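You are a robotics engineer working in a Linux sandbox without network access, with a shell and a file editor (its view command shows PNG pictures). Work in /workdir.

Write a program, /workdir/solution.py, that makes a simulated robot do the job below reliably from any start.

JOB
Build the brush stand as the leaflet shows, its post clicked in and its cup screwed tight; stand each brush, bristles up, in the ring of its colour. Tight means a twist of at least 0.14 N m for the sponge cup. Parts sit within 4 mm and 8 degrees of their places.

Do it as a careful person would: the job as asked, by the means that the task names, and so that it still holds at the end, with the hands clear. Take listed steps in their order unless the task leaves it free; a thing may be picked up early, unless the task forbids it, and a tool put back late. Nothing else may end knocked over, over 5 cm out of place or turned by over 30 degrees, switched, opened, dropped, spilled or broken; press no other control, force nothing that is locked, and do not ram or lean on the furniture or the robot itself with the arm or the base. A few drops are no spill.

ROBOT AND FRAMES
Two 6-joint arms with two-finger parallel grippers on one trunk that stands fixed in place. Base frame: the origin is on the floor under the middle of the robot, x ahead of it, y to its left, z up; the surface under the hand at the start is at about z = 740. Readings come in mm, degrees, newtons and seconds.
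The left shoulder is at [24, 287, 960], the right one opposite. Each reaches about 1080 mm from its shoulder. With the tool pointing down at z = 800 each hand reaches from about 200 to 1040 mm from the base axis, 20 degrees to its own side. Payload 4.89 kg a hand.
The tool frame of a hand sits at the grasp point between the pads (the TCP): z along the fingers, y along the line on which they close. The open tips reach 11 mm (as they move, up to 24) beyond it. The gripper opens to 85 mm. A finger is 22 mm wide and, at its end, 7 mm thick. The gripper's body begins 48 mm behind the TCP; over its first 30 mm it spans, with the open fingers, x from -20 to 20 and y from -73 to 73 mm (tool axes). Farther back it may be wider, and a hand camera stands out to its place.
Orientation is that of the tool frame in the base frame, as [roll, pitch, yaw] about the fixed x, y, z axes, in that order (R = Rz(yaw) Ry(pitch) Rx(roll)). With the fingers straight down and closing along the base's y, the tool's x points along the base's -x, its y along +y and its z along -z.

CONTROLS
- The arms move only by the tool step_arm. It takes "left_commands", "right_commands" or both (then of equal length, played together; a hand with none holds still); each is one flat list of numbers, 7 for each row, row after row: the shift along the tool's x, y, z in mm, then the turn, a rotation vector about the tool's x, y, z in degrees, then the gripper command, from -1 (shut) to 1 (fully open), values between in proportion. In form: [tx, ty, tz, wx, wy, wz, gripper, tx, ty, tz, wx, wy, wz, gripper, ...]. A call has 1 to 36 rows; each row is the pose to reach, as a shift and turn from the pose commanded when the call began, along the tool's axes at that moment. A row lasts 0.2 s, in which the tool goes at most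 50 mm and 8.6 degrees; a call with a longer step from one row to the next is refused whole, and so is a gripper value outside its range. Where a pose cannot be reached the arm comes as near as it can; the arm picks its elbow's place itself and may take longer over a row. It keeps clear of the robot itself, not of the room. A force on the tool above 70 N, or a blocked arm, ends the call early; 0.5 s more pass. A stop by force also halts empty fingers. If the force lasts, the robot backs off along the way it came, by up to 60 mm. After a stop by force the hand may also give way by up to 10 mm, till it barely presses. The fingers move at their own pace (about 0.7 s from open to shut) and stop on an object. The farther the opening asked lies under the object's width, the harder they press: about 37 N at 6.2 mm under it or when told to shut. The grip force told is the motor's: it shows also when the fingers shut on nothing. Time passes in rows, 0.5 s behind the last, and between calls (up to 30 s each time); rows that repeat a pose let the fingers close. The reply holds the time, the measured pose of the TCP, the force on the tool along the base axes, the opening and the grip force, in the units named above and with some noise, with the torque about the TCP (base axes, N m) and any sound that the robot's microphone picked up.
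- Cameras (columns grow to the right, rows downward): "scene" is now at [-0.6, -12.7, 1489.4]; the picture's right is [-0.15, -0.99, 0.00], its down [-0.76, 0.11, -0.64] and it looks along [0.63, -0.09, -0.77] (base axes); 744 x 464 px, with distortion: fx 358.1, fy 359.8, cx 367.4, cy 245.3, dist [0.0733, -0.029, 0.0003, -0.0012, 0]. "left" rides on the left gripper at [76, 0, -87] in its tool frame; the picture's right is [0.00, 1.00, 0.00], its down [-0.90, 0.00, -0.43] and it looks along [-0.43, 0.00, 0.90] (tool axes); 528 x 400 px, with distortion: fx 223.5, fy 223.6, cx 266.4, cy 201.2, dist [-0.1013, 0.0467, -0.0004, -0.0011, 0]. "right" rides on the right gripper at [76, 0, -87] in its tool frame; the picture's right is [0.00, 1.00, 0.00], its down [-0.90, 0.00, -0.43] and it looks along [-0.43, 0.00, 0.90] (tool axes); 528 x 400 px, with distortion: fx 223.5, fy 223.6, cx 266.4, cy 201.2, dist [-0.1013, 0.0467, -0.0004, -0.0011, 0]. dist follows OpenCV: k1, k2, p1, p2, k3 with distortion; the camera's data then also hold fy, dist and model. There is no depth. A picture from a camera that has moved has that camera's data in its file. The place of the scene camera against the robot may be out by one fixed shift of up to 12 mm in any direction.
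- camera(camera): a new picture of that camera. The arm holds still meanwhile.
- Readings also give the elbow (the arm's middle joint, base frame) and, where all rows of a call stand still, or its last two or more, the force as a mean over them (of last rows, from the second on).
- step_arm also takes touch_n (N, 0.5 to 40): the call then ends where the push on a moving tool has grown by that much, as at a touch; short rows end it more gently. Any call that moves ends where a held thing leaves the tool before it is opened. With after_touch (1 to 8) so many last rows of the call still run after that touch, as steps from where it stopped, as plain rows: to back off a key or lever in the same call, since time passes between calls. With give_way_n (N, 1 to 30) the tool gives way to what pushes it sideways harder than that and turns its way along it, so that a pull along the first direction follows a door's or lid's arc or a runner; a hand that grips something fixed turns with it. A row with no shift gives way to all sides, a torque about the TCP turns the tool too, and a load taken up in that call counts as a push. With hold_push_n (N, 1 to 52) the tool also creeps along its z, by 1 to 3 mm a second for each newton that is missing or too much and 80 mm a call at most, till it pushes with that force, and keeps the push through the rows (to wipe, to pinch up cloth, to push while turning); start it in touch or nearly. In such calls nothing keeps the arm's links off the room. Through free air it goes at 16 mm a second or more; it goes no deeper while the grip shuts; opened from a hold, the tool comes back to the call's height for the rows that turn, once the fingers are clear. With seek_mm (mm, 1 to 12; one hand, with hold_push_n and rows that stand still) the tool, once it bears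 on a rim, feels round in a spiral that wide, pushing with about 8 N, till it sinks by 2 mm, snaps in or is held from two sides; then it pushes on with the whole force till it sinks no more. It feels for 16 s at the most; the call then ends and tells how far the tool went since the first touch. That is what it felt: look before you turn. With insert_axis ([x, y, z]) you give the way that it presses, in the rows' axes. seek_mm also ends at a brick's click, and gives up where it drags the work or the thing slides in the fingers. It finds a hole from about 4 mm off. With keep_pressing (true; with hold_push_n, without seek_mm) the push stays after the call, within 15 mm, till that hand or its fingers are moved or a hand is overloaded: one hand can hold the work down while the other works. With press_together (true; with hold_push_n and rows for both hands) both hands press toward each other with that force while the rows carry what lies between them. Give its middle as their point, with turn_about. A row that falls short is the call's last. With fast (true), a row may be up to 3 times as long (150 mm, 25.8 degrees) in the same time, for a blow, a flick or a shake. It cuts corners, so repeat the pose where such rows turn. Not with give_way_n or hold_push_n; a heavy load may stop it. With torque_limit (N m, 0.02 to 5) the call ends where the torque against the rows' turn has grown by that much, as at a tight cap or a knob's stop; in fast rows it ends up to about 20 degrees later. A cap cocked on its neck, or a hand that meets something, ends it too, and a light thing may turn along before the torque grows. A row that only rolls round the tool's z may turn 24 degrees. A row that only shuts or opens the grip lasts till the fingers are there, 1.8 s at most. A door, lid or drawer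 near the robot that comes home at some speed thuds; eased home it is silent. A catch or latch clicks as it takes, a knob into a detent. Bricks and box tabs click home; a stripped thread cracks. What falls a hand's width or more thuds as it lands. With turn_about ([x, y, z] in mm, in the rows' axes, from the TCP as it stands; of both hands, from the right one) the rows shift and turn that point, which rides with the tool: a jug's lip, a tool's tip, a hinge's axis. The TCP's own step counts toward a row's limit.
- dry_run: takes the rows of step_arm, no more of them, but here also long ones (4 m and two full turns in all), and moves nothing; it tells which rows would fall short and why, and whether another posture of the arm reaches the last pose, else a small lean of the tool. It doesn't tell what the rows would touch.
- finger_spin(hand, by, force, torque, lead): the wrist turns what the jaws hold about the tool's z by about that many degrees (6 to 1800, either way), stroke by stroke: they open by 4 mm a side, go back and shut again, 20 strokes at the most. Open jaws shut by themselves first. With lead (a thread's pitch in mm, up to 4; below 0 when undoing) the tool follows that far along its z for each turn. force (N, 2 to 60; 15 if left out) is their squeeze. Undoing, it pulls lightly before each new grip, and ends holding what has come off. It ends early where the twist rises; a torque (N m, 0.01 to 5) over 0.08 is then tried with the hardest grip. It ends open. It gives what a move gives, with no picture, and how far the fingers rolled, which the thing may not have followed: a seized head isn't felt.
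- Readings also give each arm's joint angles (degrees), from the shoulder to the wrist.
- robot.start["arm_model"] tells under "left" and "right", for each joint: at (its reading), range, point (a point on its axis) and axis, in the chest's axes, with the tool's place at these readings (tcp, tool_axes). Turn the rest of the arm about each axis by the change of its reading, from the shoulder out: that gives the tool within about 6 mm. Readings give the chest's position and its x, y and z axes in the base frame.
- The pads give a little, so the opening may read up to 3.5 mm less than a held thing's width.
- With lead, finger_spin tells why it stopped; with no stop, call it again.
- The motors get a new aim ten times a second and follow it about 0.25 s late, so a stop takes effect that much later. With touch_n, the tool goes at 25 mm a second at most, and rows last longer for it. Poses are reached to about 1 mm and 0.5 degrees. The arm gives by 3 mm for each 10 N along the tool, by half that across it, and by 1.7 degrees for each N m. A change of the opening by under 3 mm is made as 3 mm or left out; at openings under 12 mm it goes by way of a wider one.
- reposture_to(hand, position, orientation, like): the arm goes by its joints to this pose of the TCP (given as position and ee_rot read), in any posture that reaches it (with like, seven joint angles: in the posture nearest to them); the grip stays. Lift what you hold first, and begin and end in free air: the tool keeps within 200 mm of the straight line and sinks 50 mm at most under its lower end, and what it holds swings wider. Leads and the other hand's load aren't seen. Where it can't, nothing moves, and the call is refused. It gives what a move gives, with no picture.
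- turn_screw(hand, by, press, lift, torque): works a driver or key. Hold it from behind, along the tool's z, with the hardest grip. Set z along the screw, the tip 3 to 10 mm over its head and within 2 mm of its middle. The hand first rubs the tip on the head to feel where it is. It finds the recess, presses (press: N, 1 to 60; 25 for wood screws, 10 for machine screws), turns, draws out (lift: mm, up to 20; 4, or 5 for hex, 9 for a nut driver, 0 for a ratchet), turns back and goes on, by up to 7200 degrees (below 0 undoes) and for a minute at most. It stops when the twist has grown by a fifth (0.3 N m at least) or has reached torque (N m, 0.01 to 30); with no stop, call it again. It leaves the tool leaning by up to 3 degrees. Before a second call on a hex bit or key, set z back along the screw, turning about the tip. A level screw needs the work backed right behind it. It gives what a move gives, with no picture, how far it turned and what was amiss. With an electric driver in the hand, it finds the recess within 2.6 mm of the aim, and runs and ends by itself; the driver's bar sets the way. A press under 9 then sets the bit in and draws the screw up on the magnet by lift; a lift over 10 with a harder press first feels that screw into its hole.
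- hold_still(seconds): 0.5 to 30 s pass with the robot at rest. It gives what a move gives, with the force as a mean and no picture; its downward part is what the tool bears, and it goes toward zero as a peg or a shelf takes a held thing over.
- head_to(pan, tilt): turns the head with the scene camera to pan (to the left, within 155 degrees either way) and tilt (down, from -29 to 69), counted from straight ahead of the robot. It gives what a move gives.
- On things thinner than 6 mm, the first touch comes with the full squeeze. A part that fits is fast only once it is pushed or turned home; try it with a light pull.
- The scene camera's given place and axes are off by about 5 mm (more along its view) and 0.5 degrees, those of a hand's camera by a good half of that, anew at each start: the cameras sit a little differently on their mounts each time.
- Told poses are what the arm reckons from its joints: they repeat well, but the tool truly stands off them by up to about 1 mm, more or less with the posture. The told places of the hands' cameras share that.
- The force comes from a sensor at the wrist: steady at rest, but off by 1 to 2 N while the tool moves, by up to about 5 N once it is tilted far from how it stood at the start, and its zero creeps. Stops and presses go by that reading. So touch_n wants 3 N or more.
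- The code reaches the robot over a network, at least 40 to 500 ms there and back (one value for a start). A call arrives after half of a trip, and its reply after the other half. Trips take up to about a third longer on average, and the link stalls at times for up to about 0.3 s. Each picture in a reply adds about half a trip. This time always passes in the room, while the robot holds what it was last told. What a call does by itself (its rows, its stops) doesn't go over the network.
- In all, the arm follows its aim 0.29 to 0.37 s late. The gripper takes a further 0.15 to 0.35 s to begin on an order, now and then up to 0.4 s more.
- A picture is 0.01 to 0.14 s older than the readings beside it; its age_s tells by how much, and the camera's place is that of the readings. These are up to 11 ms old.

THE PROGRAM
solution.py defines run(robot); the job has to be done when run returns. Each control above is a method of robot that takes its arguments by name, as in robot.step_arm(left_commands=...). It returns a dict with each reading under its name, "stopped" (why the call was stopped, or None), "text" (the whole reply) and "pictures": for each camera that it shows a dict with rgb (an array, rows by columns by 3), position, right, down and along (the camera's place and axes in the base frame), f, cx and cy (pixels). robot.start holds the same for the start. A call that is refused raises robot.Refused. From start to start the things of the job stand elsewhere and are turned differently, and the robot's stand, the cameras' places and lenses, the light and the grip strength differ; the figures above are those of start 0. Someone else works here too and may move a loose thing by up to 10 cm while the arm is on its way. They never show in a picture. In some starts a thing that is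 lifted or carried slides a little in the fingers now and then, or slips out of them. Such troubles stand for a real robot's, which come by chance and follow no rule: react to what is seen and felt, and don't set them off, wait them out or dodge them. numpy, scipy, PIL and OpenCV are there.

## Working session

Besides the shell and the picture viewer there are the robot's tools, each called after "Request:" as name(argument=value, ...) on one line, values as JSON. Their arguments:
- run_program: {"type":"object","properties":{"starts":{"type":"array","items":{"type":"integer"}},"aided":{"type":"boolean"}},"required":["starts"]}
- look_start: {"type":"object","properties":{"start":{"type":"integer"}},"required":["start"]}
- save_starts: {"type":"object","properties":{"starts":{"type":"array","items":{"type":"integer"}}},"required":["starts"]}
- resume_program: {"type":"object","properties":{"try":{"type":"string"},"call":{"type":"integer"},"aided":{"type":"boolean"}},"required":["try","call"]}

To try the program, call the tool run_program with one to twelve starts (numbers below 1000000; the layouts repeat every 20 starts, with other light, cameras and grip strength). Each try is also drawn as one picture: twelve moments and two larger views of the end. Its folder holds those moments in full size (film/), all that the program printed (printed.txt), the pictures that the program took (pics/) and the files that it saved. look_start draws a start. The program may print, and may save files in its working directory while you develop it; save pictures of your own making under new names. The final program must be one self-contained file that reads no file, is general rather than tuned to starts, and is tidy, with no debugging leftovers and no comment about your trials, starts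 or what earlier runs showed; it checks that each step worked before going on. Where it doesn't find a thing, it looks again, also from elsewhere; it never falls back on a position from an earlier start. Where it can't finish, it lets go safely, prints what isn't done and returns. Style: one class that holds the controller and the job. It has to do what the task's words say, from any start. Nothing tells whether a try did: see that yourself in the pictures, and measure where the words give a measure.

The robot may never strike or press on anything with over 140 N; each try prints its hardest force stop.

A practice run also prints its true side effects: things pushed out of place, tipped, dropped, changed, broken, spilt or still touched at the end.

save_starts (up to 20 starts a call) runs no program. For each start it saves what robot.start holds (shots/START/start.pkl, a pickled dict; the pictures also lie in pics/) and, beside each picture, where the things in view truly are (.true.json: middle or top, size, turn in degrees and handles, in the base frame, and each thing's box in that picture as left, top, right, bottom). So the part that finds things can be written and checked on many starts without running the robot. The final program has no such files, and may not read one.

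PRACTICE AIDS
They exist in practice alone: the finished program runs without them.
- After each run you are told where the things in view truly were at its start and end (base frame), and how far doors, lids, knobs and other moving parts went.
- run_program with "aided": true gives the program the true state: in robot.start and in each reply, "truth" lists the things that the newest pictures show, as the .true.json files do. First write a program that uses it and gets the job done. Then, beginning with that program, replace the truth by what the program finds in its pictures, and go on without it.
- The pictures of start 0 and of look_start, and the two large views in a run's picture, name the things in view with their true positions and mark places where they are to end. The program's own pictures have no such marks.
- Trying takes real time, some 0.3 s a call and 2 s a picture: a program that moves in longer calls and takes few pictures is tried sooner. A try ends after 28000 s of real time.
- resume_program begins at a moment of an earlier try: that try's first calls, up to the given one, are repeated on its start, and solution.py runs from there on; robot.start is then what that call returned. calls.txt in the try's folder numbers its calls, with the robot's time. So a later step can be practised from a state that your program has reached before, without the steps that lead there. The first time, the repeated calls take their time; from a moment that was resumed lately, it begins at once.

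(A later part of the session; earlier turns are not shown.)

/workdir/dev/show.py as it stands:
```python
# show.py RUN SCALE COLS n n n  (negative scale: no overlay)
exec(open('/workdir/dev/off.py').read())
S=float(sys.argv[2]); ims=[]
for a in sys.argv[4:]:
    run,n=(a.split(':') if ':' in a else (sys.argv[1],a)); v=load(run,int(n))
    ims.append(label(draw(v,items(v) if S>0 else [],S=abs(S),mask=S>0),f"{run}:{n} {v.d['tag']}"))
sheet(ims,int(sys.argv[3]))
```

Request:
run_program(starts=[246,352,393,392,53,14,331,357,45,385,341,324], aided=true)

```text
start 246: the program ran to its end; ended at 907 s after 600 calls; force stops 0; side effects: none; picture: runs/035_start246/film.png
truly, at the start (base frame, mm): black sleeve middle [456.0, 168.0, 774.0], turned 132.0 degrees; guide disc middle [623.0, 108.0, 766.0], turned -84.0 degrees; gold sleeve middle [438.0, 88.0, 776.0], turned -113.0 degrees; blending egg middle [465.0, 20.0, 783.0], turned -84.0 degrees; pink powder brush middle [642.0, -376.0, 832.0], turned -88.0 degrees; teal crease brush middle [490.0, -321.0, 820.0], turned -88.0 degrees; red blush brush middle [565.0, -318.0, 828.0], turned -88.0 degrees; yellow shadow brush middle [494.0, -441.0, 818.0], turned -88.0 degrees; purple buffing brush middle [569.0, -438.0, 826.0], turned -88.0 degrees; green brow brush middle [567.0, -378.0, 816.0], turned -88.0 degrees; blue contour brush middle [644.0, -436.0, 828.0], turned -88.0 degrees; orange smudge brush middle [492.0, -381.0, 816.0], turned -88.0 degrees; white highlight brush middle [640.0, -316.0, 830.0], turned -88.0 degrees; gold post middle [510.0, 174.0, 805.0], turned -84.0 degrees; sponge cup middle [489.0, 88.0, 769.0], turned -84.0 degrees; parts board middle [571.0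, 102.0, 748.0], turned -84.0 degrees
truly, at the end (base frame, mm): guide disc middle [576.0, -150.0, 808.0], turned -90.0 degrees; gold sleeve middle [571.0, -150.0, 838.0], turned -150.0 degrees; blending egg middle [570.0, -151.0, 905.0], turned -100.0 degrees; pink powder brush middle [515.0, -129.0, 832.0], turned -59.0 degrees; teal crease brush middle [541.0, -98.0, 820.0], turned -74.0 degrees; red blush brush middle [582.0, -91.0, 828.0], turned -43.0 degrees; yellow shadow brush middle [617.0, -112.0, 818.0], turned 166.0 degrees; purple buffing brush middle [632.0, -149.0, 826.0], turned -59.0 degrees; green brow brush middle [617.0, -188.0, 816.0], turned -44.0 degrees; blue contour brush middle [581.0, -208.0, 828.0], turned 16.0 degrees; orange smudge brush middle [542.0, -201.0, 816.0], turned 48.0 degrees; white highlight brush middle [515.0, -170.0, 830.0], turned -14.0 degrees; sponge cup middle [572.0, -150.0, 872.0], turned -79.0 degrees; purple pyjama shorts middle [610.0, -1011.0, 773.0], its own corners (two of the hem, then the upper outer ends) [[559.0, -1002.0, 741.0], [566.0, -1122.0, 741.0], [674.0, -1134.0, 745.0], [700.0, -985.0, 743.0]], the middle of its top edge [629.0, -1089.0, 741.0], 18% lying open; parts board middle [571.0, 102.0, 748.0], turned -84.0 degrees; brush block middle [567.0, -379.0, 758.0], turned -88.0 degrees
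The stand is built and every brush stands in its ring.
real 679 cpu 56

start 352: the program ran to its end; ended at 1068 s after 648 calls; force stops 0; side effects: none; picture: runs/035_start352/film.png
truly, at the start (base frame, mm): black sleeve middle [457.0, 255.0, 774.0], turned -85.0 degrees; guide disc middle [628.0, 184.0, 766.0], turned -90.0 degrees; gold sleeve middle [519.0, 114.0, 776.0], turned -90.0 degrees; blending egg middle [461.0, 115.0, 783.0], turned -90.0 degrees; pink powder brush middle [616.0, -292.0, 832.0], turned -93.0 degrees; teal crease brush middle [470.0, -224.0, 820.0], turned -93.0 degrees; red blush brush middle [545.0, -228.0, 828.0], turned -93.0 degrees; yellow shadow brush middle [463.0, -344.0, 818.0], turned -93.0 degrees; purple buffing brush middle [538.0, -348.0, 826.0], turned -93.0 degrees; green brow brush middle [541.0, -288.0, 816.0], turned -93.0 degrees; blue contour brush middle [613.0, -352.0, 828.0], turned -93.0 degrees; orange smudge brush middle [466.0, -284.0, 816.0], turned -93.0 degrees; white highlight brush middle [619.0, -232.0, 830.0], turned -93.0 degrees; gold post middle [524.0, 262.0, 805.0], turned -90.0 degrees; sponge cup middle [493.0, 180.0, 769.0], turned -90.0 degrees; brush block middle [541.0, -288.0, 758.0], turned -93.0 degrees
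truly, at the end (base frame, mm): guide disc middle [576.0, -50.0, 808.0], turned -90.0 degrees; gold sleeve middle [572.0, -50.0, 838.0], turned -91.0 degrees; blending egg middle [571.0, -50.0, 905.0], turned -91.0 degrees; pink powder brush middle [516.0, -29.0, 832.0], turned -78.0 degrees; teal crease brush middle [543.0, 2.0, 820.0], turned -81.0 degrees; red blush brush middle [582.0, 10.0, 828.0], turned -48.0 degrees; yellow shadow brush middle [618.0, -12.0, 818.0], turned 149.0 degrees; purple buffing brush middle [633.0, -49.0, 826.0], turned -49.0 degrees; green brow brush middle [618.0, -88.0, 816.0], turned 12.0 degrees; blue contour brush middle [582.0, -108.0, 828.0], turned -2.0 degrees; orange smudge brush middle [541.0, -102.0, 816.0], turned 25.0 degrees; white highlight brush middle [516.0, -70.0, 830.0], turned -2.0 degrees; sponge cup middle [572.0, -50.0, 872.0], turned -132.0 degrees; purple pyjama shorts middle [610.0, -911.0, 773.0], its own corners (two of the hem, then the upper outer ends) [[559.0, -903.0, 741.0], [565.0, -1022.0, 741.0], [674.0, -1035.0, 745.0], [699.0, -885.0, 743.0]], the middle of its top edge [628.0, -990.0, 741.0], 18% lying open; brush block middle [541.0, -288.0, 758.0], turned -93.0 degrees; parts board middle [576.0, 184.0, 748.0], turned -90.0 degrees
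The stand is built and every brush stands in its ring.
real 750 cpu 55

start 393: the program ran to its end; ended at 985 s after 566 calls; force stops 0; side effects: none; picture: runs/035_start393/film.png
truly, at the start (base frame, mm): black sleeve middle [483.0, 326.0, 754.0], turned 32.0 degrees; guide disc middle [678.0, 173.0, 766.0], turned -95.0 degrees; gold sleeve middle [564.0, 112.0, 776.0], turned -95.0 degrees; blending egg middle [506.0, 117.0, 783.0], turned -95.0 degrees; pink powder brush middle [668.0, -282.0, 832.0], turned -83.0 degrees; teal crease brush middle [512.0, -240.0, 820.0], turned -83.0 degrees; red blush brush middle [586.0, -231.0, 828.0], turned -83.0 degrees; yellow shadow brush middle [526.0, -359.0, 818.0], turned -83.0 degrees; purple buffing brush middle [601.0, -350.0, 826.0], turned -83.0 degrees; green brow brush middle [593.0, -291.0, 816.0], turned -83.0 degrees; blue contour brush middle [675.0, -341.0, 828.0], turned -83.0 degrees; orange smudge brush middle [519.0, -300.0, 816.0], turned -83.0 degrees; white highlight brush middle [661.0, -222.0, 830.0], turned -83.0 degrees; gold post middle [580.0, 260.0, 805.0], turned -95.0 degrees; sponge cup middle [543.0, 179.0, 769.0], turned -95.0 degrees; parts board middle [626.0, 178.0, 748.0], turned -95.0 degrees
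truly, at the end (base frame, mm): guide disc middle [626.0, -49.0, 808.0], turned -90.0 degrees; gold sleeve middle [623.0, -50.0, 838.0], turned -96.0 degrees; blending egg middle [622.0, -49.0, 905.0], turned -110.0 degrees; pink powder brush middle [566.0, -28.0, 832.0], turned -39.0 degrees; teal crease brush middle [592.0, 3.0, 820.0], turned -89.0 degrees; red blush brush middle [633.0, 10.0, 828.0], turned -37.0 degrees; yellow shadow brush middle [669.0, -10.0, 818.0], turned 171.0 degrees; purple buffing brush middle [683.0, -49.0, 826.0], turned -55.0 degrees; green brow brush middle [669.0, -88.0, 816.0], turned -53.0 degrees; blue contour brush middle [633.0, -110.0, 828.0], turned 5.0 degrees; orange smudge brush middle [592.0, -102.0, 816.0], turned 12.0 degrees; white highlight brush middle [567.0, -70.0, 830.0], turned 5.0 degrees; sponge cup middle [622.0, -50.0, 872.0], turned 76.0 degrees; purple pyjama shorts middle [660.0, -911.0, 773.0], its own corners (two of the hem, then the upper outer ends) [[609.0, -902.0, 741.0], [616.0, -1022.0, 741.0], [724.0, -1034.0, 745.0], [750.0, -885.0, 743.0]], the middle of its top edge [679.0, -989.0, 741.0], 18% lying open; brush block middle [593.0, -291.0, 758.0], turned -83.0 degrees; parts board middle [626.0, 178.0, 748.0], turned -95.0 degrees
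The stand is built and every brush stands in its ring.
real 718 cpu 57

start 392: the program ran to its end; ended at 1046 s after 589 calls; force stops 0; side effects: none; picture: runs/035_start392/film.png
truly, at the start (base frame, mm): black sleeve middle [457.0, 255.0, 774.0], turned -85.0 degrees; guide disc middle [628.0, 184.0, 766.0], turned -90.0 degrees; gold sleeve middle [519.0, 115.0, 776.0], turned -90.0 degrees; blending egg middle [461.0, 115.0, 783.0], turned -90.0 degrees; pink powder brush middle [616.0, -292.0, 832.0], turned -93.0 degrees; teal crease brush middle [470.0, -224.0, 820.0], turned -93.0 degrees; red blush brush middle [545.0, -228.0, 828.0], turned -93.0 degrees; yellow shadow brush middle [463.0, -344.0, 818.0], turned -93.0 degrees; purple buffing brush middle [538.0, -348.0, 826.0], turned -93.0 degrees; green brow brush middle [541.0, -288.0, 816.0], turned -93.0 degrees; blue contour brush middle [613.0, -352.0, 828.0], turned -93.0 degrees; orange smudge brush middle [467.0, -284.0, 816.0], turned -93.0 degrees; white highlight brush middle [620.0, -232.0, 830.0], turned -93.0 degrees; gold post middle [524.0, 263.0, 805.0], turned -90.0 degrees; sponge cup middle [493.0, 180.0, 769.0], turned -90.0 degrees; parts board middle [576.0, 184.0, 748.0], turned -90.0 degrees
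truly, at the end (base frame, mm): guide disc middle [576.0, -49.0, 808.0], turned -88.0 degrees; gold sleeve middle [572.0, -49.0, 838.0], turned -103.0 degrees; blending egg middle [572.0, -49.0, 905.0], turned -89.0 degrees; pink powder brush middle [516.0, -30.0, 832.0], turned -76.0 degrees; teal crease brush middle [542.0, 2.0, 820.0], turned -85.0 degrees; red blush brush middle [582.0, 11.0, 828.0], turned -45.0 degrees; yellow shadow brush middle [618.0, -10.0, 818.0], turned 150.0 degrees; purple buffing brush middle [633.0, -49.0, 826.0], turned -56.0 degrees; green brow brush middle [619.0, -88.0, 816.0], turned 1.0 degrees; blue contour brush middle [584.0, -108.0, 828.0], turned 0.0 degrees; orange smudge brush middle [543.0, -102.0, 816.0], turned 15.0 degrees; white highlight brush middle [516.0, -71.0, 830.0], turned 2.0 degrees; sponge cup middle [572.0, -50.0, 872.0], turned -128.0 degrees; purple pyjama shorts middle [610.0, -911.0, 773.0], its own corners (two of the hem, then the upper outer ends) [[559.0, -902.0, 741.0], [566.0, -1022.0, 741.0], [674.0, -1034.0, 745.0], [700.0, -885.0, 743.0]], the middle of its top edge [629.0, -989.0, 741.0], 18% lying open; brush block middle [541.0, -288.0, 758.0], turned -93.0 degrees; parts board middle [576.0, 184.0, 748.0], turned -90.0 degrees
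The stand is built and every brush stands in its ring.
real 734 cpu 54

start 53: the program ran to its end; ended at 1033 s after 578 calls; force stops 0; side effects: none; picture: runs/035_start53/film.png
truly, at the start (base frame, mm): black sleeve middle [483.0, 326.0, 754.0], turned 32.0 degrees; guide disc middle [678.0, 173.0, 766.0], turned -95.0 degrees; gold sleeve middle [564.0, 112.0, 776.0], turned -95.0 degrees; blending egg middle [506.0, 117.0, 783.0], turned -95.0 degrees; pink powder brush middle [668.0, -282.0, 832.0], turned -83.0 degrees; teal crease brush middle [512.0, -240.0, 820.0], turned -83.0 degrees; red blush brush middle [586.0, -231.0, 828.0], turned -83.0 degrees; yellow shadow brush middle [526.0, -359.0, 818.0], turned -83.0 degrees; purple buffing brush middle [601.0, -350.0, 826.0], turned -83.0 degrees; green brow brush middle [593.0, -291.0, 816.0], turned -83.0 degrees; blue contour brush middle [675.0, -341.0, 828.0], turned -83.0 degrees; orange smudge brush middle [519.0, -300.0, 816.0], turned -83.0 degrees; white highlight brush middle [661.0, -222.0, 830.0], turned -83.0 degrees; gold post middle [580.0, 260.0, 805.0], turned -95.0 degrees; sponge cup middle [543.0, 179.0, 769.0], turned -95.0 degrees; brush block middle [593.0, -291.0, 758.0], turned -83.0 degrees
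truly, at the end (base frame, mm): guide disc middle [626.0, -50.0, 808.0], turned -90.0 degrees; gold sleeve middle [622.0, -50.0, 838.0], turned -101.0 degrees; blending egg middle [622.0, -51.0, 904.0], turned -109.0 degrees; pink powder brush middle [565.0, -29.0, 832.0], turned -39.0 degrees; teal crease brush middle [592.0, 2.0, 820.0], turned -91.0 degrees; red blush brush middle [633.0, 9.0, 828.0], turned -31.0 degrees; yellow shadow brush middle [668.0, -11.0, 818.0], turned 172.0 degrees; purple buffing brush middle [682.0, -50.0, 826.0], turned -60.0 degrees; green brow brush middle [668.0, -88.0, 816.0], turned -53.0 degrees; blue contour brush middle [632.0, -109.0, 828.0], turned 4.0 degrees; orange smudge brush middle [592.0, -102.0, 816.0], turned 14.0 degrees; white highlight brush middle [566.0, -70.0, 830.0], turned 0.0 degrees; sponge cup middle [622.0, -50.0, 872.0], turned 72.0 degrees; purple pyjama shorts middle [660.0, -911.0, 773.0], its own corners (two of the hem, then the upper outer ends) [[609.0, -902.0, 741.0], [616.0, -1022.0, 741.0], [724.0, -1034.0, 745.0], [750.0, -885.0, 743.0]], the middle of its top edge [679.0, -989.0, 741.0], 18% lying open; brush block middle [593.0, -291.0, 758.0], turned -83.0 degrees; parts board middle [626.0, 178.0, 748.0], turned -95.0 degrees
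The stand is built and every brush stands in its ring.
real 733 cpu 56

start 14: the program ran to its end; ended at 901 s after 602 calls; force stops 0; side effects: none; picture: runs/035_start14/film.png
truly, at the start (base frame, mm): black sleeve middle [374.0, 385.0, 774.0], turned 72.0 degrees; guide disc middle [526.0, 283.0, 766.0], turned -102.0 degrees; gold sleeve middle [405.0, 237.0, 776.0], turned -102.0 degrees; blending egg middle [348.0, 248.0, 783.0], turned -102.0 degrees; pink powder brush middle [554.0, -193.0, 832.0], turned -93.0 degrees; teal crease brush middle [407.0, -125.0, 820.0], turned -93.0 degrees; red blush brush middle [482.0, -129.0, 828.0], turned -93.0 degrees; yellow shadow brush middle [402.0, -245.0, 818.0], turned -93.0 degrees; purple buffing brush middle [476.0, -249.0, 826.0], turned -93.0 degrees; green brow brush middle [479.0, -189.0, 816.0], turned -93.0 degrees; blue contour brush middle [551.0, -252.0, 828.0], turned -93.0 degrees; orange smudge brush middle [404.0, -185.0, 816.0], turned -93.0 degrees; white highlight brush middle [557.0, -133.0, 830.0], turned -93.0 degrees; gold post middle [439.0, 381.0, 805.0], turned -102.0 degrees; sponge cup middle [393.0, 305.0, 769.0], turned -102.0 degrees; brush block middle [479.0, -189.0, 758.0], turned -93.0 degrees
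truly, at the end (base frame, mm): guide disc middle [476.0, 50.0, 808.0], turned -90.0 degrees; gold sleeve middle [472.0, 50.0, 838.0], turned -102.0 degrees; blending egg middle [471.0, 50.0, 904.0], turned -117.0 degrees; pink powder brush middle [415.0, 72.0, 832.0], turned -63.0 degrees; teal crease brush middle [442.0, 103.0, 820.0], turned -79.0 degrees; red blush brush middle [483.0, 110.0, 828.0], turned -63.0 degrees; yellow shadow brush middle [519.0, 89.0, 818.0], turned 117.0 degrees; purple buffing brush middle [532.0, 51.0, 826.0], turned -49.0 degrees; green brow brush middle [518.0, 11.0, 816.0], turned -34.0 degrees; blue contour brush middle [482.0, -8.0, 828.0], turned -2.0 degrees; orange smudge brush middle [442.0, -1.0, 816.0], turned 14.0 degrees; white highlight brush middle [415.0, 30.0, 830.0], turned -16.0 degrees; sponge cup middle [472.0, 50.0, 872.0], turned -146.0 degrees; purple pyjama shorts middle [510.0, -811.0, 773.0], its own corners (two of the hem, then the upper outer ends) [[459.0, -803.0, 741.0], [465.0, -922.0, 741.0], [574.0, -935.0, 745.0], [599.0, -785.0, 743.0]], the middle of its top edge [528.0, -890.0, 741.0], 18% lying open; parts board middle [475.0, 294.0, 748.0], turned -102.0 degrees; brush block middle [479.0, -188.0, 758.0], turned -92.0 degrees
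The stand is built and every brush stands in its ring.
real 672 cpu 57

start 331: the program ran to its end; ended at 1941 s after 1389 calls; force stops 0; side effects: none; picture: runs/035_start331/film.png
truly, at the start (base frame, mm): black sleeve middle [609.0, 214.0, 774.0], turned -95.0 degrees; guide disc middle [728.0, 190.0, 766.0], turned -90.0 degrees; gold sleeve middle [586.0, 116.0, 776.0], turned 122.0 degrees; blending egg middle [553.0, 172.0, 783.0], turned 71.0 degrees; pink powder brush middle [717.0, -303.0, 832.0], turned -89.0 degrees; teal crease brush middle [566.0, -245.0, 820.0], turned -89.0 degrees; red blush brush middle [641.0, -244.0, 828.0], turned -89.0 degrees; yellow shadow brush middle [568.0, -365.0, 818.0], turned -89.0 degrees; purple buffing brush middle [643.0, -364.0, 826.0], turned -89.0 degrees; green brow brush middle [642.0, -304.0, 816.0], turned -89.0 degrees; blue contour brush middle [718.0, -363.0, 828.0], turned -89.0 degrees; orange smudge brush middle [567.0, -305.0, 816.0], turned -89.0 degrees; white highlight brush middle [716.0, -243.0, 830.0], turned -89.0 degrees; gold post middle [623.0, 268.0, 805.0], turned -90.0 degrees; sponge cup middle [551.0, 291.0, 769.0], turned 58.0 degrees; brush block middle [642.0, -304.0, 758.0], turned -89.0 degrees
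truly, at the end (base frame, mm): guide disc middle [676.0, -50.0, 808.0], turned -93.0 degrees; gold sleeve middle [672.0, -51.0, 838.0], turned 104.0 degrees; blending egg middle [671.0, -51.0, 905.0], turned 56.0 degrees; pink powder brush middle [615.0, -28.0, 832.0], turned -60.0 degrees; teal crease brush middle [643.0, 2.0, 820.0], turned -100.0 degrees; red blush brush middle [683.0, 8.0, 828.0], turned -45.0 degrees; yellow shadow brush middle [719.0, -13.0, 818.0], turned -163.0 degrees; purple buffing brush middle [731.0, -57.0, 826.0], turned -56.0 degrees; green brow brush middle [716.0, -90.0, 816.0], turned -60.0 degrees; blue contour brush middle [681.0, -109.0, 828.0], turned -2.0 degrees; orange smudge brush middle [641.0, -102.0, 816.0], turned 12.0 degrees; white highlight brush middle [615.0, -69.0, 830.0], turned -2.0 degrees; sponge cup middle [672.0, -50.0, 872.0], turned 32.0 degrees; brush block middle [642.0, -304.0, 758.0], turned -89.0 degrees; purple pyjama shorts middle [710.0, -911.0, 773.0], its own corners (two of the hem, then the upper outer ends) [[659.0, -903.0, 741.0], [665.0, -1022.0, 741.0], [774.0, -1035.0, 745.0], [799.0, -885.0, 743.0]], the middle of its top edge [728.0, -990.0, 741.0], 18% lying open; parts board middle [676.0, 190.0, 748.0], turned -90.0 degrees
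Trouble: the black sleeve left the fingers.
Trouble: the teal does not go in.
Trouble: the purple was not found.
Trouble: the purple is not seen in its place.
Trouble: the purple is not seen in its place.
Trouble: the purple is not seen in its place.
Trouble: the purple is not seen in its place.
Trouble: the purple was not found.
The stand is built and every brush stands in its ring.
real 1248 cpu 126

start 357: the program ran to its end; ended at 1032 s after 696 calls; force stops 0; side effects: none; picture: runs/035_start357/film.png
truly, at the start (base frame, mm): black sleeve middle [416.0, 207.0, 774.0], turned 176.0 degrees; guide disc middle [528.0, 290.0, 766.0], turned -90.0 degrees; gold sleeve middle [406.0, 272.0, 776.0], turned -67.0 degrees; blending egg middle [295.0, 208.0, 758.0], turned 75.0 degrees; pink powder brush middle [553.0, -171.0, 832.0], turned -85.0 degrees; teal crease brush middle [398.0, -123.0, 820.0], turned -85.0 degrees; red blush brush middle [473.0, -117.0, 828.0], turned -85.0 degrees; yellow shadow brush middle [408.0, -243.0, 818.0], turned -85.0 degrees; purple buffing brush middle [483.0, -237.0, 826.0], turned -85.0 degrees; green brow brush middle [478.0, -177.0, 816.0], turned -85.0 degrees; blue contour brush middle [558.0, -231.0, 828.0], turned -85.0 degrees; orange smudge brush middle [403.0, -183.0, 816.0], turned -85.0 degrees; white highlight brush middle [548.0, -111.0, 830.0], turned -85.0 degrees; gold post middle [423.0, 368.0, 805.0], turned -90.0 degrees; sponge cup middle [342.0, 388.0, 769.0], turned 108.0 degrees; brush block middle [478.0, -177.0, 758.0], turned -85.0 degrees
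truly, at the end (base frame, mm): guide disc middle [475.0, 50.0, 808.0], turned -90.0 degrees; gold sleeve middle [471.0, 50.0, 838.0], turned -97.0 degrees; blending egg middle [470.0, 51.0, 905.0], turned -18.0 degrees; pink powder brush middle [415.0, 71.0, 832.0], turned -26.0 degrees; teal crease brush middle [441.0, 103.0, 820.0], turned -91.0 degrees; red blush brush middle [481.0, 110.0, 828.0], turned 170.0 degrees; yellow shadow brush middle [518.0, 89.0, 818.0], turned 124.0 degrees; purple buffing brush middle [532.0, 50.0, 826.0], turned -61.0 degrees; green brow brush middle [518.0, 12.0, 816.0], turned -25.0 degrees; blue contour brush middle [481.0, -9.0, 828.0], turned 2.0 degrees; orange smudge brush middle [441.0, -1.0, 816.0], turned 17.0 degrees; white highlight brush middle [414.0, 30.0, 830.0], turned -15.0 degrees; sponge cup middle [471.0, 50.0, 872.0], turned 67.0 degrees; purple pyjama shorts middle [510.0, -811.0, 773.0], its own corners (two of the hem, then the upper outer ends) [[459.0, -803.0, 741.0], [465.0, -922.0, 741.0], [574.0, -935.0, 745.0], [599.0, -785.0, 743.0]], the middle of its top edge [528.0, -890.0, 741.0], 18% lying open; parts board middle [476.0, 290.0, 748.0], turned -90.0 degrees; brush block middle [478.0, -177.0, 758.0], turned -85.0 degrees
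The stand is built and every brush stands in its ring.
real 746 cpu 84

start 45: the program ran to its end; ended at 1018 s after 589 calls; force stops 0; side effects: none; picture: runs/035_start45/film.png
truly, at the start (base frame, mm): black sleeve middle [437.0, 69.0, 774.0], turned 94.0 degrees; guide disc middle [593.0, 247.0, 766.0], turned -14.0 degrees; gold sleeve middle [397.0, 218.0, 776.0], turned -23.0 degrees; blending egg middle [495.0, 58.0, 783.0], turned -53.0 degrees; pink powder brush middle [590.0, -348.0, 832.0], turned -95.0 degrees; teal crease brush middle [445.0, -276.0, 820.0], turned -95.0 degrees; red blush brush middle [520.0, -282.0, 828.0], turned -95.0 degrees; yellow shadow brush middle [435.0, -396.0, 818.0], turned -95.0 degrees; purple buffing brush middle [510.0, -402.0, 826.0], turned -95.0 degrees; green brow brush middle [515.0, -342.0, 816.0], turned -95.0 degrees; blue contour brush middle [585.0, -408.0, 828.0], turned -95.0 degrees; orange smudge brush middle [440.0, -336.0, 816.0], turned -95.0 degrees; white highlight brush middle [595.0, -289.0, 830.0], turned -95.0 degrees; gold post middle [455.0, 206.0, 805.0], turned -81.0 degrees; sponge cup middle [439.0, 119.0, 769.0], turned -81.0 degrees; parts board middle [520.0, 138.0, 748.0], turned -81.0 degrees
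truly, at the end (base frame, mm): guide disc middle [526.0, -100.0, 808.0], turned -90.0 degrees; gold sleeve middle [521.0, -100.0, 838.0], turned -37.0 degrees; blending egg middle [522.0, -100.0, 905.0], turned -55.0 degrees; pink powder brush middle [465.0, -80.0, 832.0], turned -80.0 degrees; teal crease brush middle [492.0, -48.0, 820.0], turned -87.0 degrees; red blush brush middle [532.0, -41.0, 828.0], turned -50.0 degrees; yellow shadow brush middle [568.0, -62.0, 818.0], turned 130.0 degrees; purple buffing brush middle [582.0, -100.0, 826.0], turned -51.0 degrees; green brow brush middle [567.0, -139.0, 816.0], turned 10.0 degrees; blue contour brush middle [533.0, -160.0, 828.0], turned 9.0 degrees; orange smudge brush middle [491.0, -152.0, 816.0], turned 41.0 degrees; white highlight brush middle [466.0, -120.0, 830.0], turned -1.0 degrees; sponge cup middle [522.0, -100.0, 872.0], turned 119.0 degrees; purple pyjama shorts middle [560.0, -961.0, 773.0], its own corners (two of the hem, then the upper outer ends) [[509.0, -952.0, 741.0], [516.0, -1072.0, 741.0], [624.0, -1084.0, 745.0], [650.0, -935.0, 743.0]], the middle of its top edge [579.0, -1039.0, 741.0], 18% lying open; brush block middle [514.0, -343.0, 758.0], turned -95.0 degrees; parts board middle [520.0, 138.0, 748.0], turned -81.0 degrees
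The stand is built and every brush stands in its ring.
real 711 cpu 54

start 385: the program ran to its end; ended at 1430 s after 906 calls; force stops 0; side effects: none; picture: runs/035_start385/film.png
truly, at the start (base frame, mm): black sleeve middle [437.0, 69.0, 774.0], turned 94.0 degrees; guide disc middle [593.0, 247.0, 766.0], turned -14.0 degrees; gold sleeve middle [397.0, 218.0, 776.0], turned -23.0 degrees; blending egg middle [495.0, 58.0, 783.0], turned -53.0 degrees; pink powder brush middle [589.0, -349.0, 832.0], turned -95.0 degrees; teal crease brush middle [445.0, -276.0, 820.0], turned -95.0 degrees; red blush brush middle [520.0, -283.0, 828.0], turned -95.0 degrees; yellow shadow brush middle [435.0, -396.0, 818.0], turned -95.0 degrees; purple buffing brush middle [510.0, -402.0, 826.0], turned -95.0 degrees; green brow brush middle [515.0, -342.0, 816.0], turned -95.0 degrees; blue contour brush middle [584.0, -409.0, 828.0], turned -95.0 degrees; orange smudge brush middle [440.0, -336.0, 816.0], turned -95.0 degrees; white highlight brush middle [594.0, -289.0, 830.0], turned -95.0 degrees; gold post middle [455.0, 206.0, 805.0], turned -81.0 degrees; sponge cup middle [439.0, 119.0, 769.0], turned -81.0 degrees; brush block middle [514.0, -343.0, 758.0], turned -95.0 degrees
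truly, at the end (base frame, mm): guide disc middle [527.0, -100.0, 808.0], turned -90.0 degrees; gold sleeve middle [522.0, -100.0, 838.0], turned -42.0 degrees; blending egg middle [522.0, -100.0, 905.0], turned -56.0 degrees; pink powder brush middle [465.0, -80.0, 832.0], turned -79.0 degrees; teal crease brush middle [492.0, -47.0, 820.0], turned -83.0 degrees; red blush brush middle [532.0, -42.0, 828.0], turned -49.0 degrees; yellow shadow brush middle [569.0, -61.0, 818.0], turned 131.0 degrees; purple buffing brush middle [583.0, -100.0, 826.0], turned -52.0 degrees; green brow brush middle [569.0, -138.0, 816.0], turned 118.0 degrees; blue contour brush middle [534.0, -160.0, 828.0], turned 10.0 degrees; orange smudge brush middle [493.0, -152.0, 816.0], turned 106.0 degrees; white highlight brush middle [466.0, -121.0, 830.0], turned -3.0 degrees; sponge cup middle [522.0, -100.0, 872.0], turned -92.0 degrees; purple pyjama shorts middle [560.0, -961.0, 773.0], its own corners (two of the hem, then the upper outer ends) [[509.0, -953.0, 741.0], [515.0, -1072.0, 741.0], [624.0, -1085.0, 745.0], [649.0, -935.0, 743.0]], the middle of its top edge [578.0, -1040.0, 741.0], 18% lying open; brush block middle [514.0, -343.0, 758.0], turned -95.0 degrees; parts board middle [520.0, 138.0, 748.0], turned -81.0 degrees
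Trouble: the disc left the fingers.
Trouble: the green left the fingers.
Trouble: the orange left the fingers.
The stand is built and every brush stands in its ring.
real 908 cpu 93

start 341: the program ran to its end; ended at 933 s after 601 calls; force stops 0; side effects: none; picture: runs/035_start341/film.png
truly, at the start (base frame, mm): black sleeve middle [446.0, 270.0, 774.0], turned 137.0 degrees; guide disc middle [634.0, 233.0, 766.0], turned -91.0 degrees; gold sleeve middle [495.0, 239.0, 776.0], turned 170.0 degrees; blending egg middle [466.0, 167.0, 783.0], turned -91.0 degrees; pink powder brush middle [620.0, -222.0, 832.0], turned -85.0 degrees; teal crease brush middle [465.0, -175.0, 820.0], turned -85.0 degrees; red blush brush middle [540.0, -169.0, 828.0], turned -85.0 degrees; yellow shadow brush middle [475.0, -294.0, 818.0], turned -85.0 degrees; purple buffing brush middle [550.0, -288.0, 826.0], turned -85.0 degrees; green brow brush middle [545.0, -228.0, 816.0], turned -85.0 degrees; blue contour brush middle [625.0, -282.0, 828.0], turned -85.0 degrees; orange smudge brush middle [470.0, -235.0, 816.0], turned -85.0 degrees; white highlight brush middle [615.0, -162.0, 830.0], turned -85.0 degrees; gold post middle [531.0, 313.0, 805.0], turned -91.0 degrees; sponge cup middle [440.0, 365.0, 758.0], turned 44.0 degrees; parts board middle [582.0, 234.0, 748.0], turned -91.0 degrees
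truly, at the end (base frame, mm): guide disc middle [576.0, 0.0, 808.0], turned -90.0 degrees; gold sleeve middle [572.0, 1.0, 838.0], turned 126.0 degrees; blending egg middle [572.0, 1.0, 905.0], turned -106.0 degrees; pink powder brush middle [516.0, 21.0, 832.0], turned -40.0 degrees; teal crease brush middle [543.0, 52.0, 820.0], turned -88.0 degrees; red blush brush middle [582.0, 60.0, 828.0], turned -39.0 degrees; yellow shadow brush middle [619.0, 38.0, 818.0], turned 142.0 degrees; purple buffing brush middle [633.0, 1.0, 826.0], turned -57.0 degrees; green brow brush middle [617.0, -37.0, 816.0], turned -40.0 degrees; blue contour brush middle [583.0, -59.0, 828.0], turned 4.0 degrees; orange smudge brush middle [541.0, -51.0, 816.0], turned 18.0 degrees; white highlight brush middle [516.0, -20.0, 830.0], turned 3.0 degrees; sponge cup middle [572.0, 0.0, 872.0], turned -85.0 degrees; purple pyjama shorts middle [610.0, -861.0, 773.0], its own corners (two of the hem, then the upper outer ends) [[559.0, -852.0, 741.0], [566.0, -972.0, 741.0], [674.0, -984.0, 745.0], [700.0, -835.0, 743.0]], the middle of its top edge [629.0, -939.0, 741.0], 18% lying open; brush block middle [545.0, -229.0, 758.0], turned -85.0 degrees; parts board middle [582.0, 234.0, 748.0], turned -91.0 degrees
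The stand is built and every brush stands in its ring.
real 694 cpu 60

start 324: the program ran to its end; ended at 988 s after 603 calls; force stops 0; side effects: none; picture: runs/035_start324/film.png
truly, at the start (base frame, mm): black sleeve middle [612.0, 217.0, 774.0], turned -96.0 degrees; guide disc middle [729.0, 198.0, 766.0], turned -87.0 degrees; gold sleeve middle [624.0, 122.0, 776.0], turned -87.0 degrees; blending egg middle [547.0, 183.0, 783.0], turned -72.0 degrees; pink powder brush middle [740.0, -276.0, 832.0], turned -92.0 degrees; teal crease brush middle [591.0, -212.0, 820.0], turned -92.0 degrees; red blush brush middle [666.0, -214.0, 828.0], turned -92.0 degrees; yellow shadow brush middle [588.0, -332.0, 818.0], turned -92.0 degrees; purple buffing brush middle [663.0, -334.0, 826.0], turned -92.0 degrees; green brow brush middle [665.0, -274.0, 816.0], turned -92.0 degrees; blue contour brush middle [738.0, -336.0, 828.0], turned -92.0 degrees; orange smudge brush middle [590.0, -272.0, 816.0], turned -92.0 degrees; white highlight brush middle [741.0, -216.0, 830.0], turned -92.0 degrees; gold post middle [621.0, 270.0, 805.0], turned -87.0 degrees; sponge cup middle [533.0, 316.0, 758.0], turned -165.0 degrees; parts board middle [677.0, 195.0, 748.0], turned -87.0 degrees
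truly, at the end (base frame, mm): guide disc middle [675.0, -49.0, 808.0], turned -91.0 degrees; gold sleeve middle [671.0, -49.0, 838.0], turned -104.0 degrees; blending egg middle [671.0, -49.0, 905.0], turned -87.0 degrees; pink powder brush middle [615.0, -29.0, 832.0], turned -77.0 degrees; teal crease brush middle [642.0, 3.0, 820.0], turned -78.0 degrees; red blush brush middle [681.0, 10.0, 828.0], turned -47.0 degrees; yellow shadow brush middle [718.0, -11.0, 818.0], turned -166.0 degrees; purple buffing brush middle [731.0, -50.0, 826.0], turned -62.0 degrees; green brow brush middle [717.0, -88.0, 816.0], turned -47.0 degrees; blue contour brush middle [682.0, -109.0, 828.0], turned -1.0 degrees; orange smudge brush middle [641.0, -101.0, 816.0], turned 13.0 degrees; white highlight brush middle [615.0, -70.0, 830.0], turned -17.0 degrees; sponge cup middle [671.0, -49.0, 872.0], turned 64.0 degrees; purple pyjama shorts middle [710.0, -911.0, 773.0], its own corners (two of the hem, then the upper outer ends) [[659.0, -903.0, 741.0], [665.0, -1022.0, 741.0], [774.0, -1035.0, 745.0], [799.0, -885.0, 743.0]], the middle of its top edge [728.0, -990.0, 741.0], 18% lying open; parts board middle [677.0, 195.0, 748.0], turned -87.0 degrees; brush block middle [664.0, -274.0, 758.0], turned -92.0 degrees
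The stand is built and every brush stands in its ring.
real 699 cpu 59
```

```bash
cd /workdir; grep -n -v '^ *[0-9.]* *\. ' runs/035_start331/log.txt | grep -E '!|> (install|recover|put_back|press|find |set_aside)|CORR|score|heard' | cut -c1-230 | sed -n '1,200p' | awk '/install left black/{f=1} f' | grep -v "score \[('\(black\|disc\|gold\|cup\|egg\)" | head -70; grep -n 'heard' runs/035_start331/log.txt | cut -c1-200
```

```text
153: 114.1  > install left black sleeve
191: 146.8   ! insert RuntimeError('the black sleeve left the fingers')
192: 146.8  ! install RuntimeError('the black sleeve left the fingers')
193: 146.8  > recover left black sleeve False
259: 209.2  > install left black sleeve
332: 277.6  > install left disc
408: 340.1  > install left gold sleeve
481: 387.8  > install left cup
562: 555.8  > install left egg
604: 592.7      CORRECTED egg [-0.  0. -3.] turn 0.0 was  err [-0.6  0.   0.9] yaw 146.0 tilt 0
653: 626.3  > install right purple
714: 671.4     score [('purple', 0.62)]
717: 671.4  > install right green
779: 715.4     score [('green', 0.51)]
782: 715.4  > install right yellow
849: 765.7     score [('yellow', 0.49)]
852: 765.7  > install right red
919: 811.3     score [('red', 0.55)]
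922: 811.3  > install right teal
947: 837.6      CORRECTED teal [-17.7   0.1   5.3] turn 12.0 was  err [ 0.5 -0.3 29.8] yaw 0.0 tilt 1
981: 861.6      CORRECTED teal [-17.4   0.   -9. ] turn 11.8 was  err [-2.5 -0.8 33.2] yaw 0.0 tilt 0
1012: 882.4      CORRECTED teal [-17.6   1.1  -5.7] turn 12.0 was  err [-2.1 -0.3 21.8] yaw -4.0 tilt 2
1040: 893.9      CORRECTED teal [ 17.6  -1.1 -13.2] turn 12.0 was  err [-6.8 -0.6 13.7] yaw -4.0 tilt 10
1075: 940.3   ! insert RuntimeError('the teal does not go in')
1076: 940.3  ! install RuntimeError('the teal does not go in')
1077: 940.3  > recover right teal False
1110: 969.2  > install right teal
1119: 977.9      CORRECTED teal [10.7 -0.7 -2.1] turn 7.3 was  err [-4.7 -0.8 -0.6] yaw -3.0 tilt 2
1147: 993.0      CORRECTED teal [-2.7  0.2  1.3] turn 1.8 was  err [-4.7 -1.  -3. ] yaw -3.0 tilt 9
1175:1008.0      CORRECTED teal [ 1.1 -0.1  0. ] turn 0.7 was  err [-4.2 -0.4 -1.2] yaw -2.0 tilt 8
1219:1024.9     score [('teal', 0.5)]
1222:1024.9  > install right pink
1294:1070.6     score [('pink', 0.53)]
1297:1070.6  > install right white
1378:1143.1     score [('white', 0.39)]
1381:1143.1  > install right orange
1456:1189.7     score [('orange', 0.56)]
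1459:1189.7  > install right blue
1535:1235.8     score [('blue', 0.49)]
1562:1276.8  > install right purple
1564:1276.8    > find right purple
1664:1412.6   ! fetch RuntimeError('the purple was not found')
1665:1412.6  ! install RuntimeError('the purple was not found')
1666:1412.6  > recover right purple False
1722:1470.8     score [('purple', -0.02)]
1725:1470.8  > install right purple
1753:1484.9     score [('purple', 0.16)]
1755:1484.9  ! install RuntimeError('the purple is not seen in its place')
1756:1484.9  > recover right purple False
1813:1541.2     score [('purple', 0.02)]
1816:1541.2  > install right purple
1844:1555.3     score [('purple', 0.18)]
1846:1555.3  ! install RuntimeError('the purple is not seen in its place')
1847:1555.3  > recover right purple True
1904:1611.4     score [('purple', 0.02)]
1907:1611.4  > install right purple
1934:1624.0     score [('purple', 0.18)]
1936:1624.0  ! install RuntimeError('the purple is not seen in its place')
1937:1624.0  > recover right purple False
1993:1678.5     score [('purple', -0.0)]
1996:1678.5  > install right purple
2023:1691.1     score [('purple', 0.19)]
2025:1691.1  ! install RuntimeError('the purple is not seen in its place')
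2032:1699.8  > install left purple
2034:1699.8    > find left purple
2139:1853.1   ! fetch RuntimeError('the purple was not found')
2140:1853.1  ! install RuntimeError('the purple was not found')
2141:1853.1  > recover left purple False
2192:1904.7     score [('purple', 0.23)]
2195:1904.7  > install left purple
132: 102.8    . step l [672.6 -50.4 836.1] [-0.2 -0.  -0.1] F [-0.2  0.3  1.5] g 13.9 27.3 {'touch_n': 20} stopped in row 11 (left hand): TOUCH ['heard: snap']
190: 146.8    . step l [608.5 213.4 934.8] [-1. -0. -0.] F [-0.1  0.4  0.5] g 0.0 22.0  stopped in row 5 (left hand): the held thing left the tool; the commanded pose is now the measured one ['heard: 
```

View /workdir/runs/035_start331/film.png

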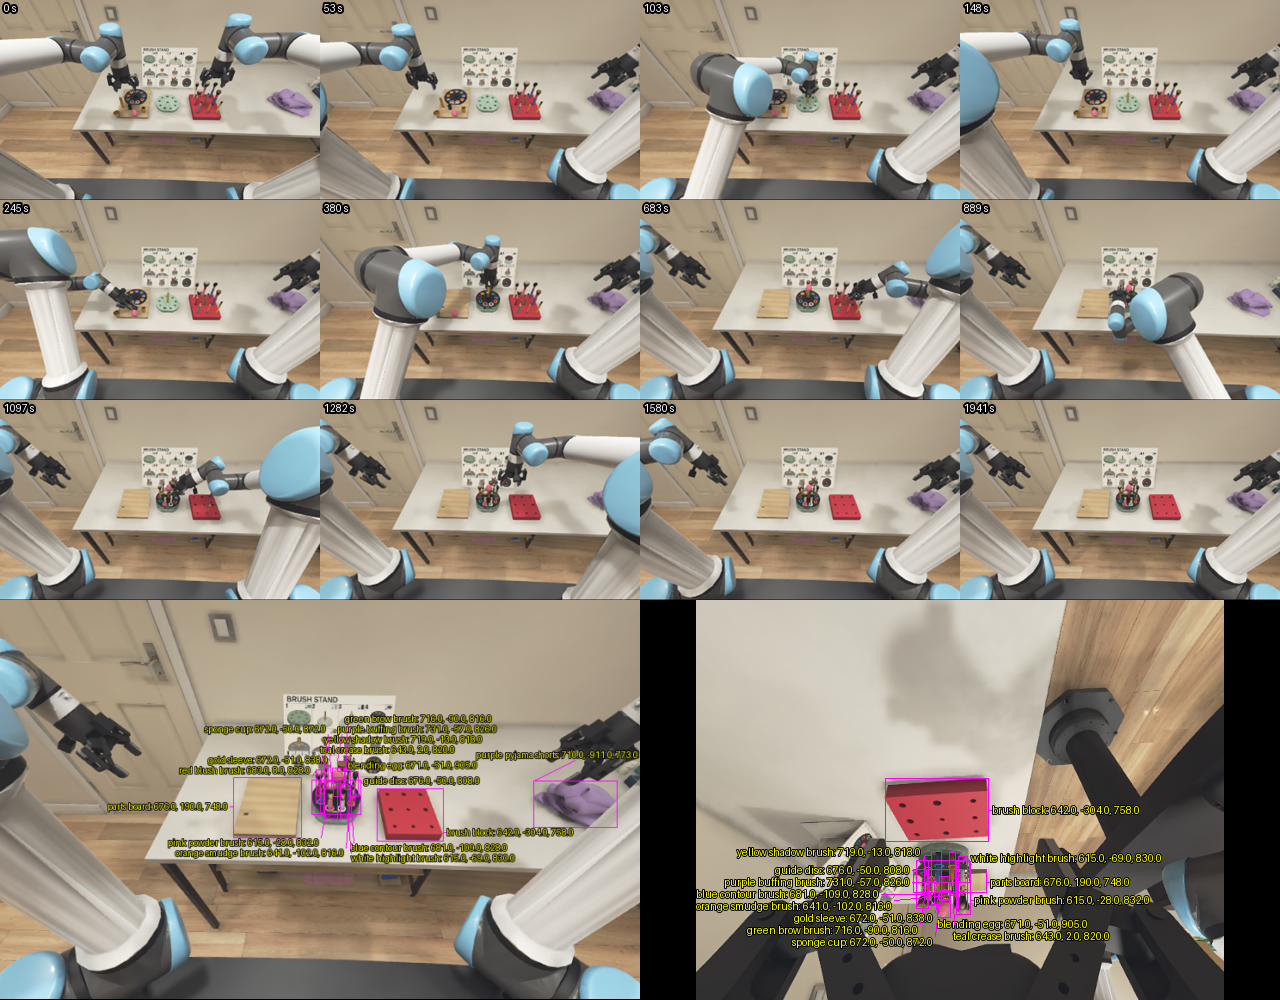

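```bash
cd /workdir && sed -n '922,1000p' runs/035_start331/log.txt | cut -c1-190; python3 dev/show.py 035_start331 1 3 $(sed -n '922,1050p' runs/035_start331/log.txt | grep '\* view' | awk '{print $4}' | sed -n '1p;3,7p')
```

```text
 811.3  > install right teal
 811.3   > fetch right teal
 811.3    > take right teal
 811.3     > choose_grasp right teal
 811.3        [(np.float64(0.03), array([-0., 45.,  0.]), 35.0), (np.float64(0.07), array([-0.6, 45. , -0. ]), 35.0)]
 811.3     < choose_grasp  cpu 2.2
 816.0     . step r [634.6  35.6 928.1] [-30.2  45.   -0. ] F [ 0.6  0.9 -1.7] g 35.2 0.1   
 818.6     . step r [ 508.8 -244.9  928.4] [-0.3 44.9  0.1] F [ 1.4  1.5 -0.5] g 35.2 0.0   
 820.1     . step r [ 510.1 -246.1  887.8] [ 0.2 44.9  0. ] F [1.3 1.  0. ] g 35.2 0.0   
 820.1     * view 98 right
 823.0     . step r [ 535.3 -246.4  862.9] [ 0.2 44.9  0. ] F [ 1.   0.8 -0.5] g 35.2 0.0 {'touch_n': 5}  
 823.0     * view 99 right
 825.6     . step r [ 555.6 -246.1  841.4] [ 0.2 44.9  0. ] F [ 1.2  1.  -0.5] g 35.2 0.1 {'touch_n': 5}  
 825.6     * view 100 right
 827.8     . step r [ 555.4 -245.8  841.4] [-0.2 45.3  0.1] F [ 1.2  1.2 -0.4] g 11.2 26.5   
 827.8    < take  cpu 2.4
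 831.8    . step r [ 555.4 -245.5  911.6] [-0.2 45.3  0.1] F [ 1.6  0.8 -1.1] g 10.0 26.8 {'touch_n': 6}  
 831.8   < fetch  cpu 2.4
 831.8   > insert right teal
 833.7    . step r [ 555.2 -245.6  964.8] [-0.2 45.3  0.1] F [ 1.3  1.3 -0.7] g 10.0 26.5   
 836.2    . step r [631.9   2.4 964.6] [-0.2 45.  -0.3] F [ 1.3  0.7 -1. ] g 10.0 26.6   
 837.6    . step r [631.8   1.9 924.7] [-0.2 45.  -0.3] F [ 1.7  1.1 -0.4] g 10.0 27.3   
 837.6    * view 101 right
 837.6    > check_grip right False
 837.6      held [68.5 -0.  58.9] [-48.    0.  -31.3] teal [640.4   1.8 907.5] yaw -0.6 tilt 11.9 | err [-1.6 -0.2 33.5] yaw 0.0 tilt 1
 837.6      CORRECTED teal [-17.7   0.1   5.3] turn 12.0 was  err [ 0.5 -0.3 29.8] yaw 0.0 tilt 1
 837.6    < check_grip  cpu 0.0
 837.6    > check_stand right
 837.6     > measure disc ['foot', 'post', 'black sleeve', 'gold sleeve', 'cup', 'egg', 'purple', 'green', 'yellow', 'red']
 837.6     < measure True cpu 0.1 
            disc [676.5 -51.  808. ] yaw -0.4 tilt 0.0 | err [ 0.5 -1.   0. ] yaw 0.0 tilt 0 
            foot [676.5 -51.  751. ] yaw -0.4 tilt 0.0 | err [ 0.5 -1.   0. ] yaw 0.0 tilt 0 
            post [672.5 -51.  806.5] yaw -0.4 tilt 0.0 | err [ 0.5 -1.  -0.5] yaw 0.0 tilt 0 
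            black sleeve [672.5 -51.  780. ] yaw -0.4 tilt 0.0 | err [ 0.5 -1.   0. ] yaw 72.0 tilt 180 
            gold sleeve [672.5 -51.  838. ] yaw -0.4 tilt 0.0 | err [ 0.5 -0.  -0. ] yaw 197.0 tilt 0 
            cup [672.5 -51.  872. ] yaw -0.4 tilt 0.0 | err [ 0.5 -1.  -0. ] yaw 122.0 tilt 0 
            egg [672.5 -51.  904. ] yaw -0.4 tilt 0.0 | err [ 1.5 -0.  -1. ] yaw 146.0 tilt 0 
            purple [732.5 -51.4 825.5] yaw -0.4 tilt 0.0 | err [-0.5 -1.4 -0.5] yaw 30.0 tilt 0 
            green [718.3 -89.9 815.5] yaw -0.4 tilt 0.0 | err [ 0.3 -0.9 -0.5] yaw 30.0 tilt 0 
            yellow [718.7 -12.7 818. ] yaw -0.4 tilt 0.0 | err [ 0.7 -0.7 -0. ] yaw -74.0 tilt 0 
            red [683.3   8.  827.5] yaw -0.4 tilt 0.0 | err [ 0.3  0.  -0.5] yaw 46.0 tilt 0
 837.6    < check_stand  cpu 0.1 
            foot [676.5 -51.  751. ] yaw -0.4 tilt 0.0 | err [ 0.5 -1.   0. ] yaw 0.0 tilt 0 
            disc [676.5 -51.  808. ] yaw -0.4 tilt 0.0 | err [ 0.5 -1.   0. ] yaw 0.0 tilt 0
 839.9    . step r [631.1   1.9 913.5] [-0.1 56.9 -0.2] F [ 0.5  1.8 -0.3] g 10.0 26.9   
 843.5    . step r [630.8   0.7 902.1] [-0.  57.1 -0.2] F [ 1.4  1.5 -0.4] g 10.0 26.8 {'touch_n': 3}  
 844.9    . step r [630.7   0.5 900.3] [-0.  57.1 -0.2] F [ 1.1  1.  -0.7] g 10.0 26.6   
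 846.4    . step r [630.9   1.8 898.1] [-0.  57.1 -0.2] F [ 1.2  0.7 -0.4] g 10.0 26.6   
 850.4    . step r [630.9   1.7 885.2] [-0.  57.1 -0.2] F [ 1.5  1.5 -0.7] g 10.0 26.6 {'touch_n': 3}  
 851.7    . step r [630.8   1.6 884.5] [-0.1 57.2 -0.1] F [2.2 1.4 0.3] g 10.0 26.7 {'touch_n': 4} stopped in row 3 (right hand): TOUCH 
 853.2    . step r [630.5   1.6 884.5] [-0.1 57.2 -0.1] F [2.  1.4 0.3] g 10.0 26.5 {'touch_n': 6} stopped in row 4 (right hand): TOUCH 
 854.7    . step r [630.7   1.6 884.5] [-0.1 57.2 -0.1] F [1.5 1.7 0.3] g 10.0 27.5 {'touch_n': 6} stopped in row 4 (right hand): TOUCH 
 855.9    . hold r [631.5   1.6 884.6] [ 0.  57.1 -0.2] F [ 0.6  1.6 -0.3] g 10.0 25.9 {'seconds': 0.5}  
 858.5    . step r [631.6   1.3 918.7] [ 0.  57.1 -0.2] F [ 1.3  1.2 -0.9] g 10.0 26.5 {'touch_n': 6}  
 860.1    . step r [631.6   1.5 939.2] [ 0.  57.1 -0.2] F [ 1.2  1.6 -1.6] g 10.0 26.9   
 861.6    . step r [630.5   1.3 919.2] [ 0.  57.1 -0.2] F [ 1.4  1.6 -0.4] g 10.0 26.7   
 861.6    * view 102 right
 861.6    > check_grip right True
 861.6      held [85.5  0.  49.1] [-53.4   0.  -20.8] teal [640.3   1.2 893.7] yaw -0.4 tilt 11.6 | err [-4.7 -0.8 22.7] yaw 0.0 tilt 0
 861.6      CORRECTED teal [-17.4   0.   -9. ] turn 11.8 was  err [-2.5 -0.8 33.2] yaw 0.0 tilt 0
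 861.6    < check_grip  cpu 0.0
 861.6    > check_stand right
 861.6     > measure disc ['foot', 'post', 'black sleeve', 'gold sleeve', 'cup', 'egg', 'purple', 'green', 'yellow', 'red']
 861.6     < measure True cpu 0.1 
            disc [676.3 -51.1 808. ] yaw -3.7 tilt 0.0 | err [ 0.3 -0.1  0. ] yaw -4.0 tilt 0 
            foot [676.3 -51.1 751. ] yaw -3.7 tilt 0.0 | err [ 0.3 -1.1  0. ] yaw 0.0 tilt 0 
            post [672.3 -50.9 806.5] yaw -3.7 tilt 0.0 | err [ 0.3 -0.9 -0.5] yaw 0.0 tilt 0 
            black sleeve [672.3 -50.9 780. ] yaw -3.7 tilt 0.0 | err [ 0.3 -0.9  0. ] yaw 72.0 tilt 180 
            gold sleeve [672.3 -50.9 838. ] yaw -3.7 tilt 0.0 | err [ 0.3 -0.9 -0. ] yaw 194.0 tilt 0 
            cup [672.3 -50.9 872. ] yaw -3.7 tilt 0.0 | err [ 0.3 -0.9 -0. ] yaw 122.0 tilt 0 
            egg [672.3 -50.9 904. ] yaw -3.7 tilt 0.0 | err [ 1.3  0.1 -1. ] yaw 146.0 tilt 0 
            purple [732.2 -54.8 825.5] yaw -3.7 tilt 0.0 | err [ 2.2  3.2 -0.5] yaw 32.0 tilt 6 
            green [715.6 -92.4 815.5] yaw -3.7 tilt 0.0 | err [ 0.6 -2.4 -0.5] yaw 30.0 tilt 2 
            yellow [720.7 -15.4 818. ] yaw -3.7 tilt 0.0 | err [ 0.7 -1.4 -0. ] yaw -74.0 tilt 2 
            red [686.5   7.4 827.5] yaw -3.7 tilt 0.0 | err [ 1.5 -0.6 -0.5] yaw 46.0 tilt 1
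 861.6    < check_stand  cpu 0.1 
            foot [676.3 -51.1 751. ] yaw -3.7 tilt 0.0 | err [ 0.3 -1.1  0. ] yaw 0.0 tilt 0 
            disc [676.3 -51.1 808. ] yaw -3.7 tilt 0.0 | err [ 0.3 -0.1  0. ] yaw -4.0 tilt 0
 863.7    . step r [630.9   3.9 922.6] [-3.7 68.7 -0. ] F [ 0.5  2.1 -0.6] g 10.0 27.4   
```

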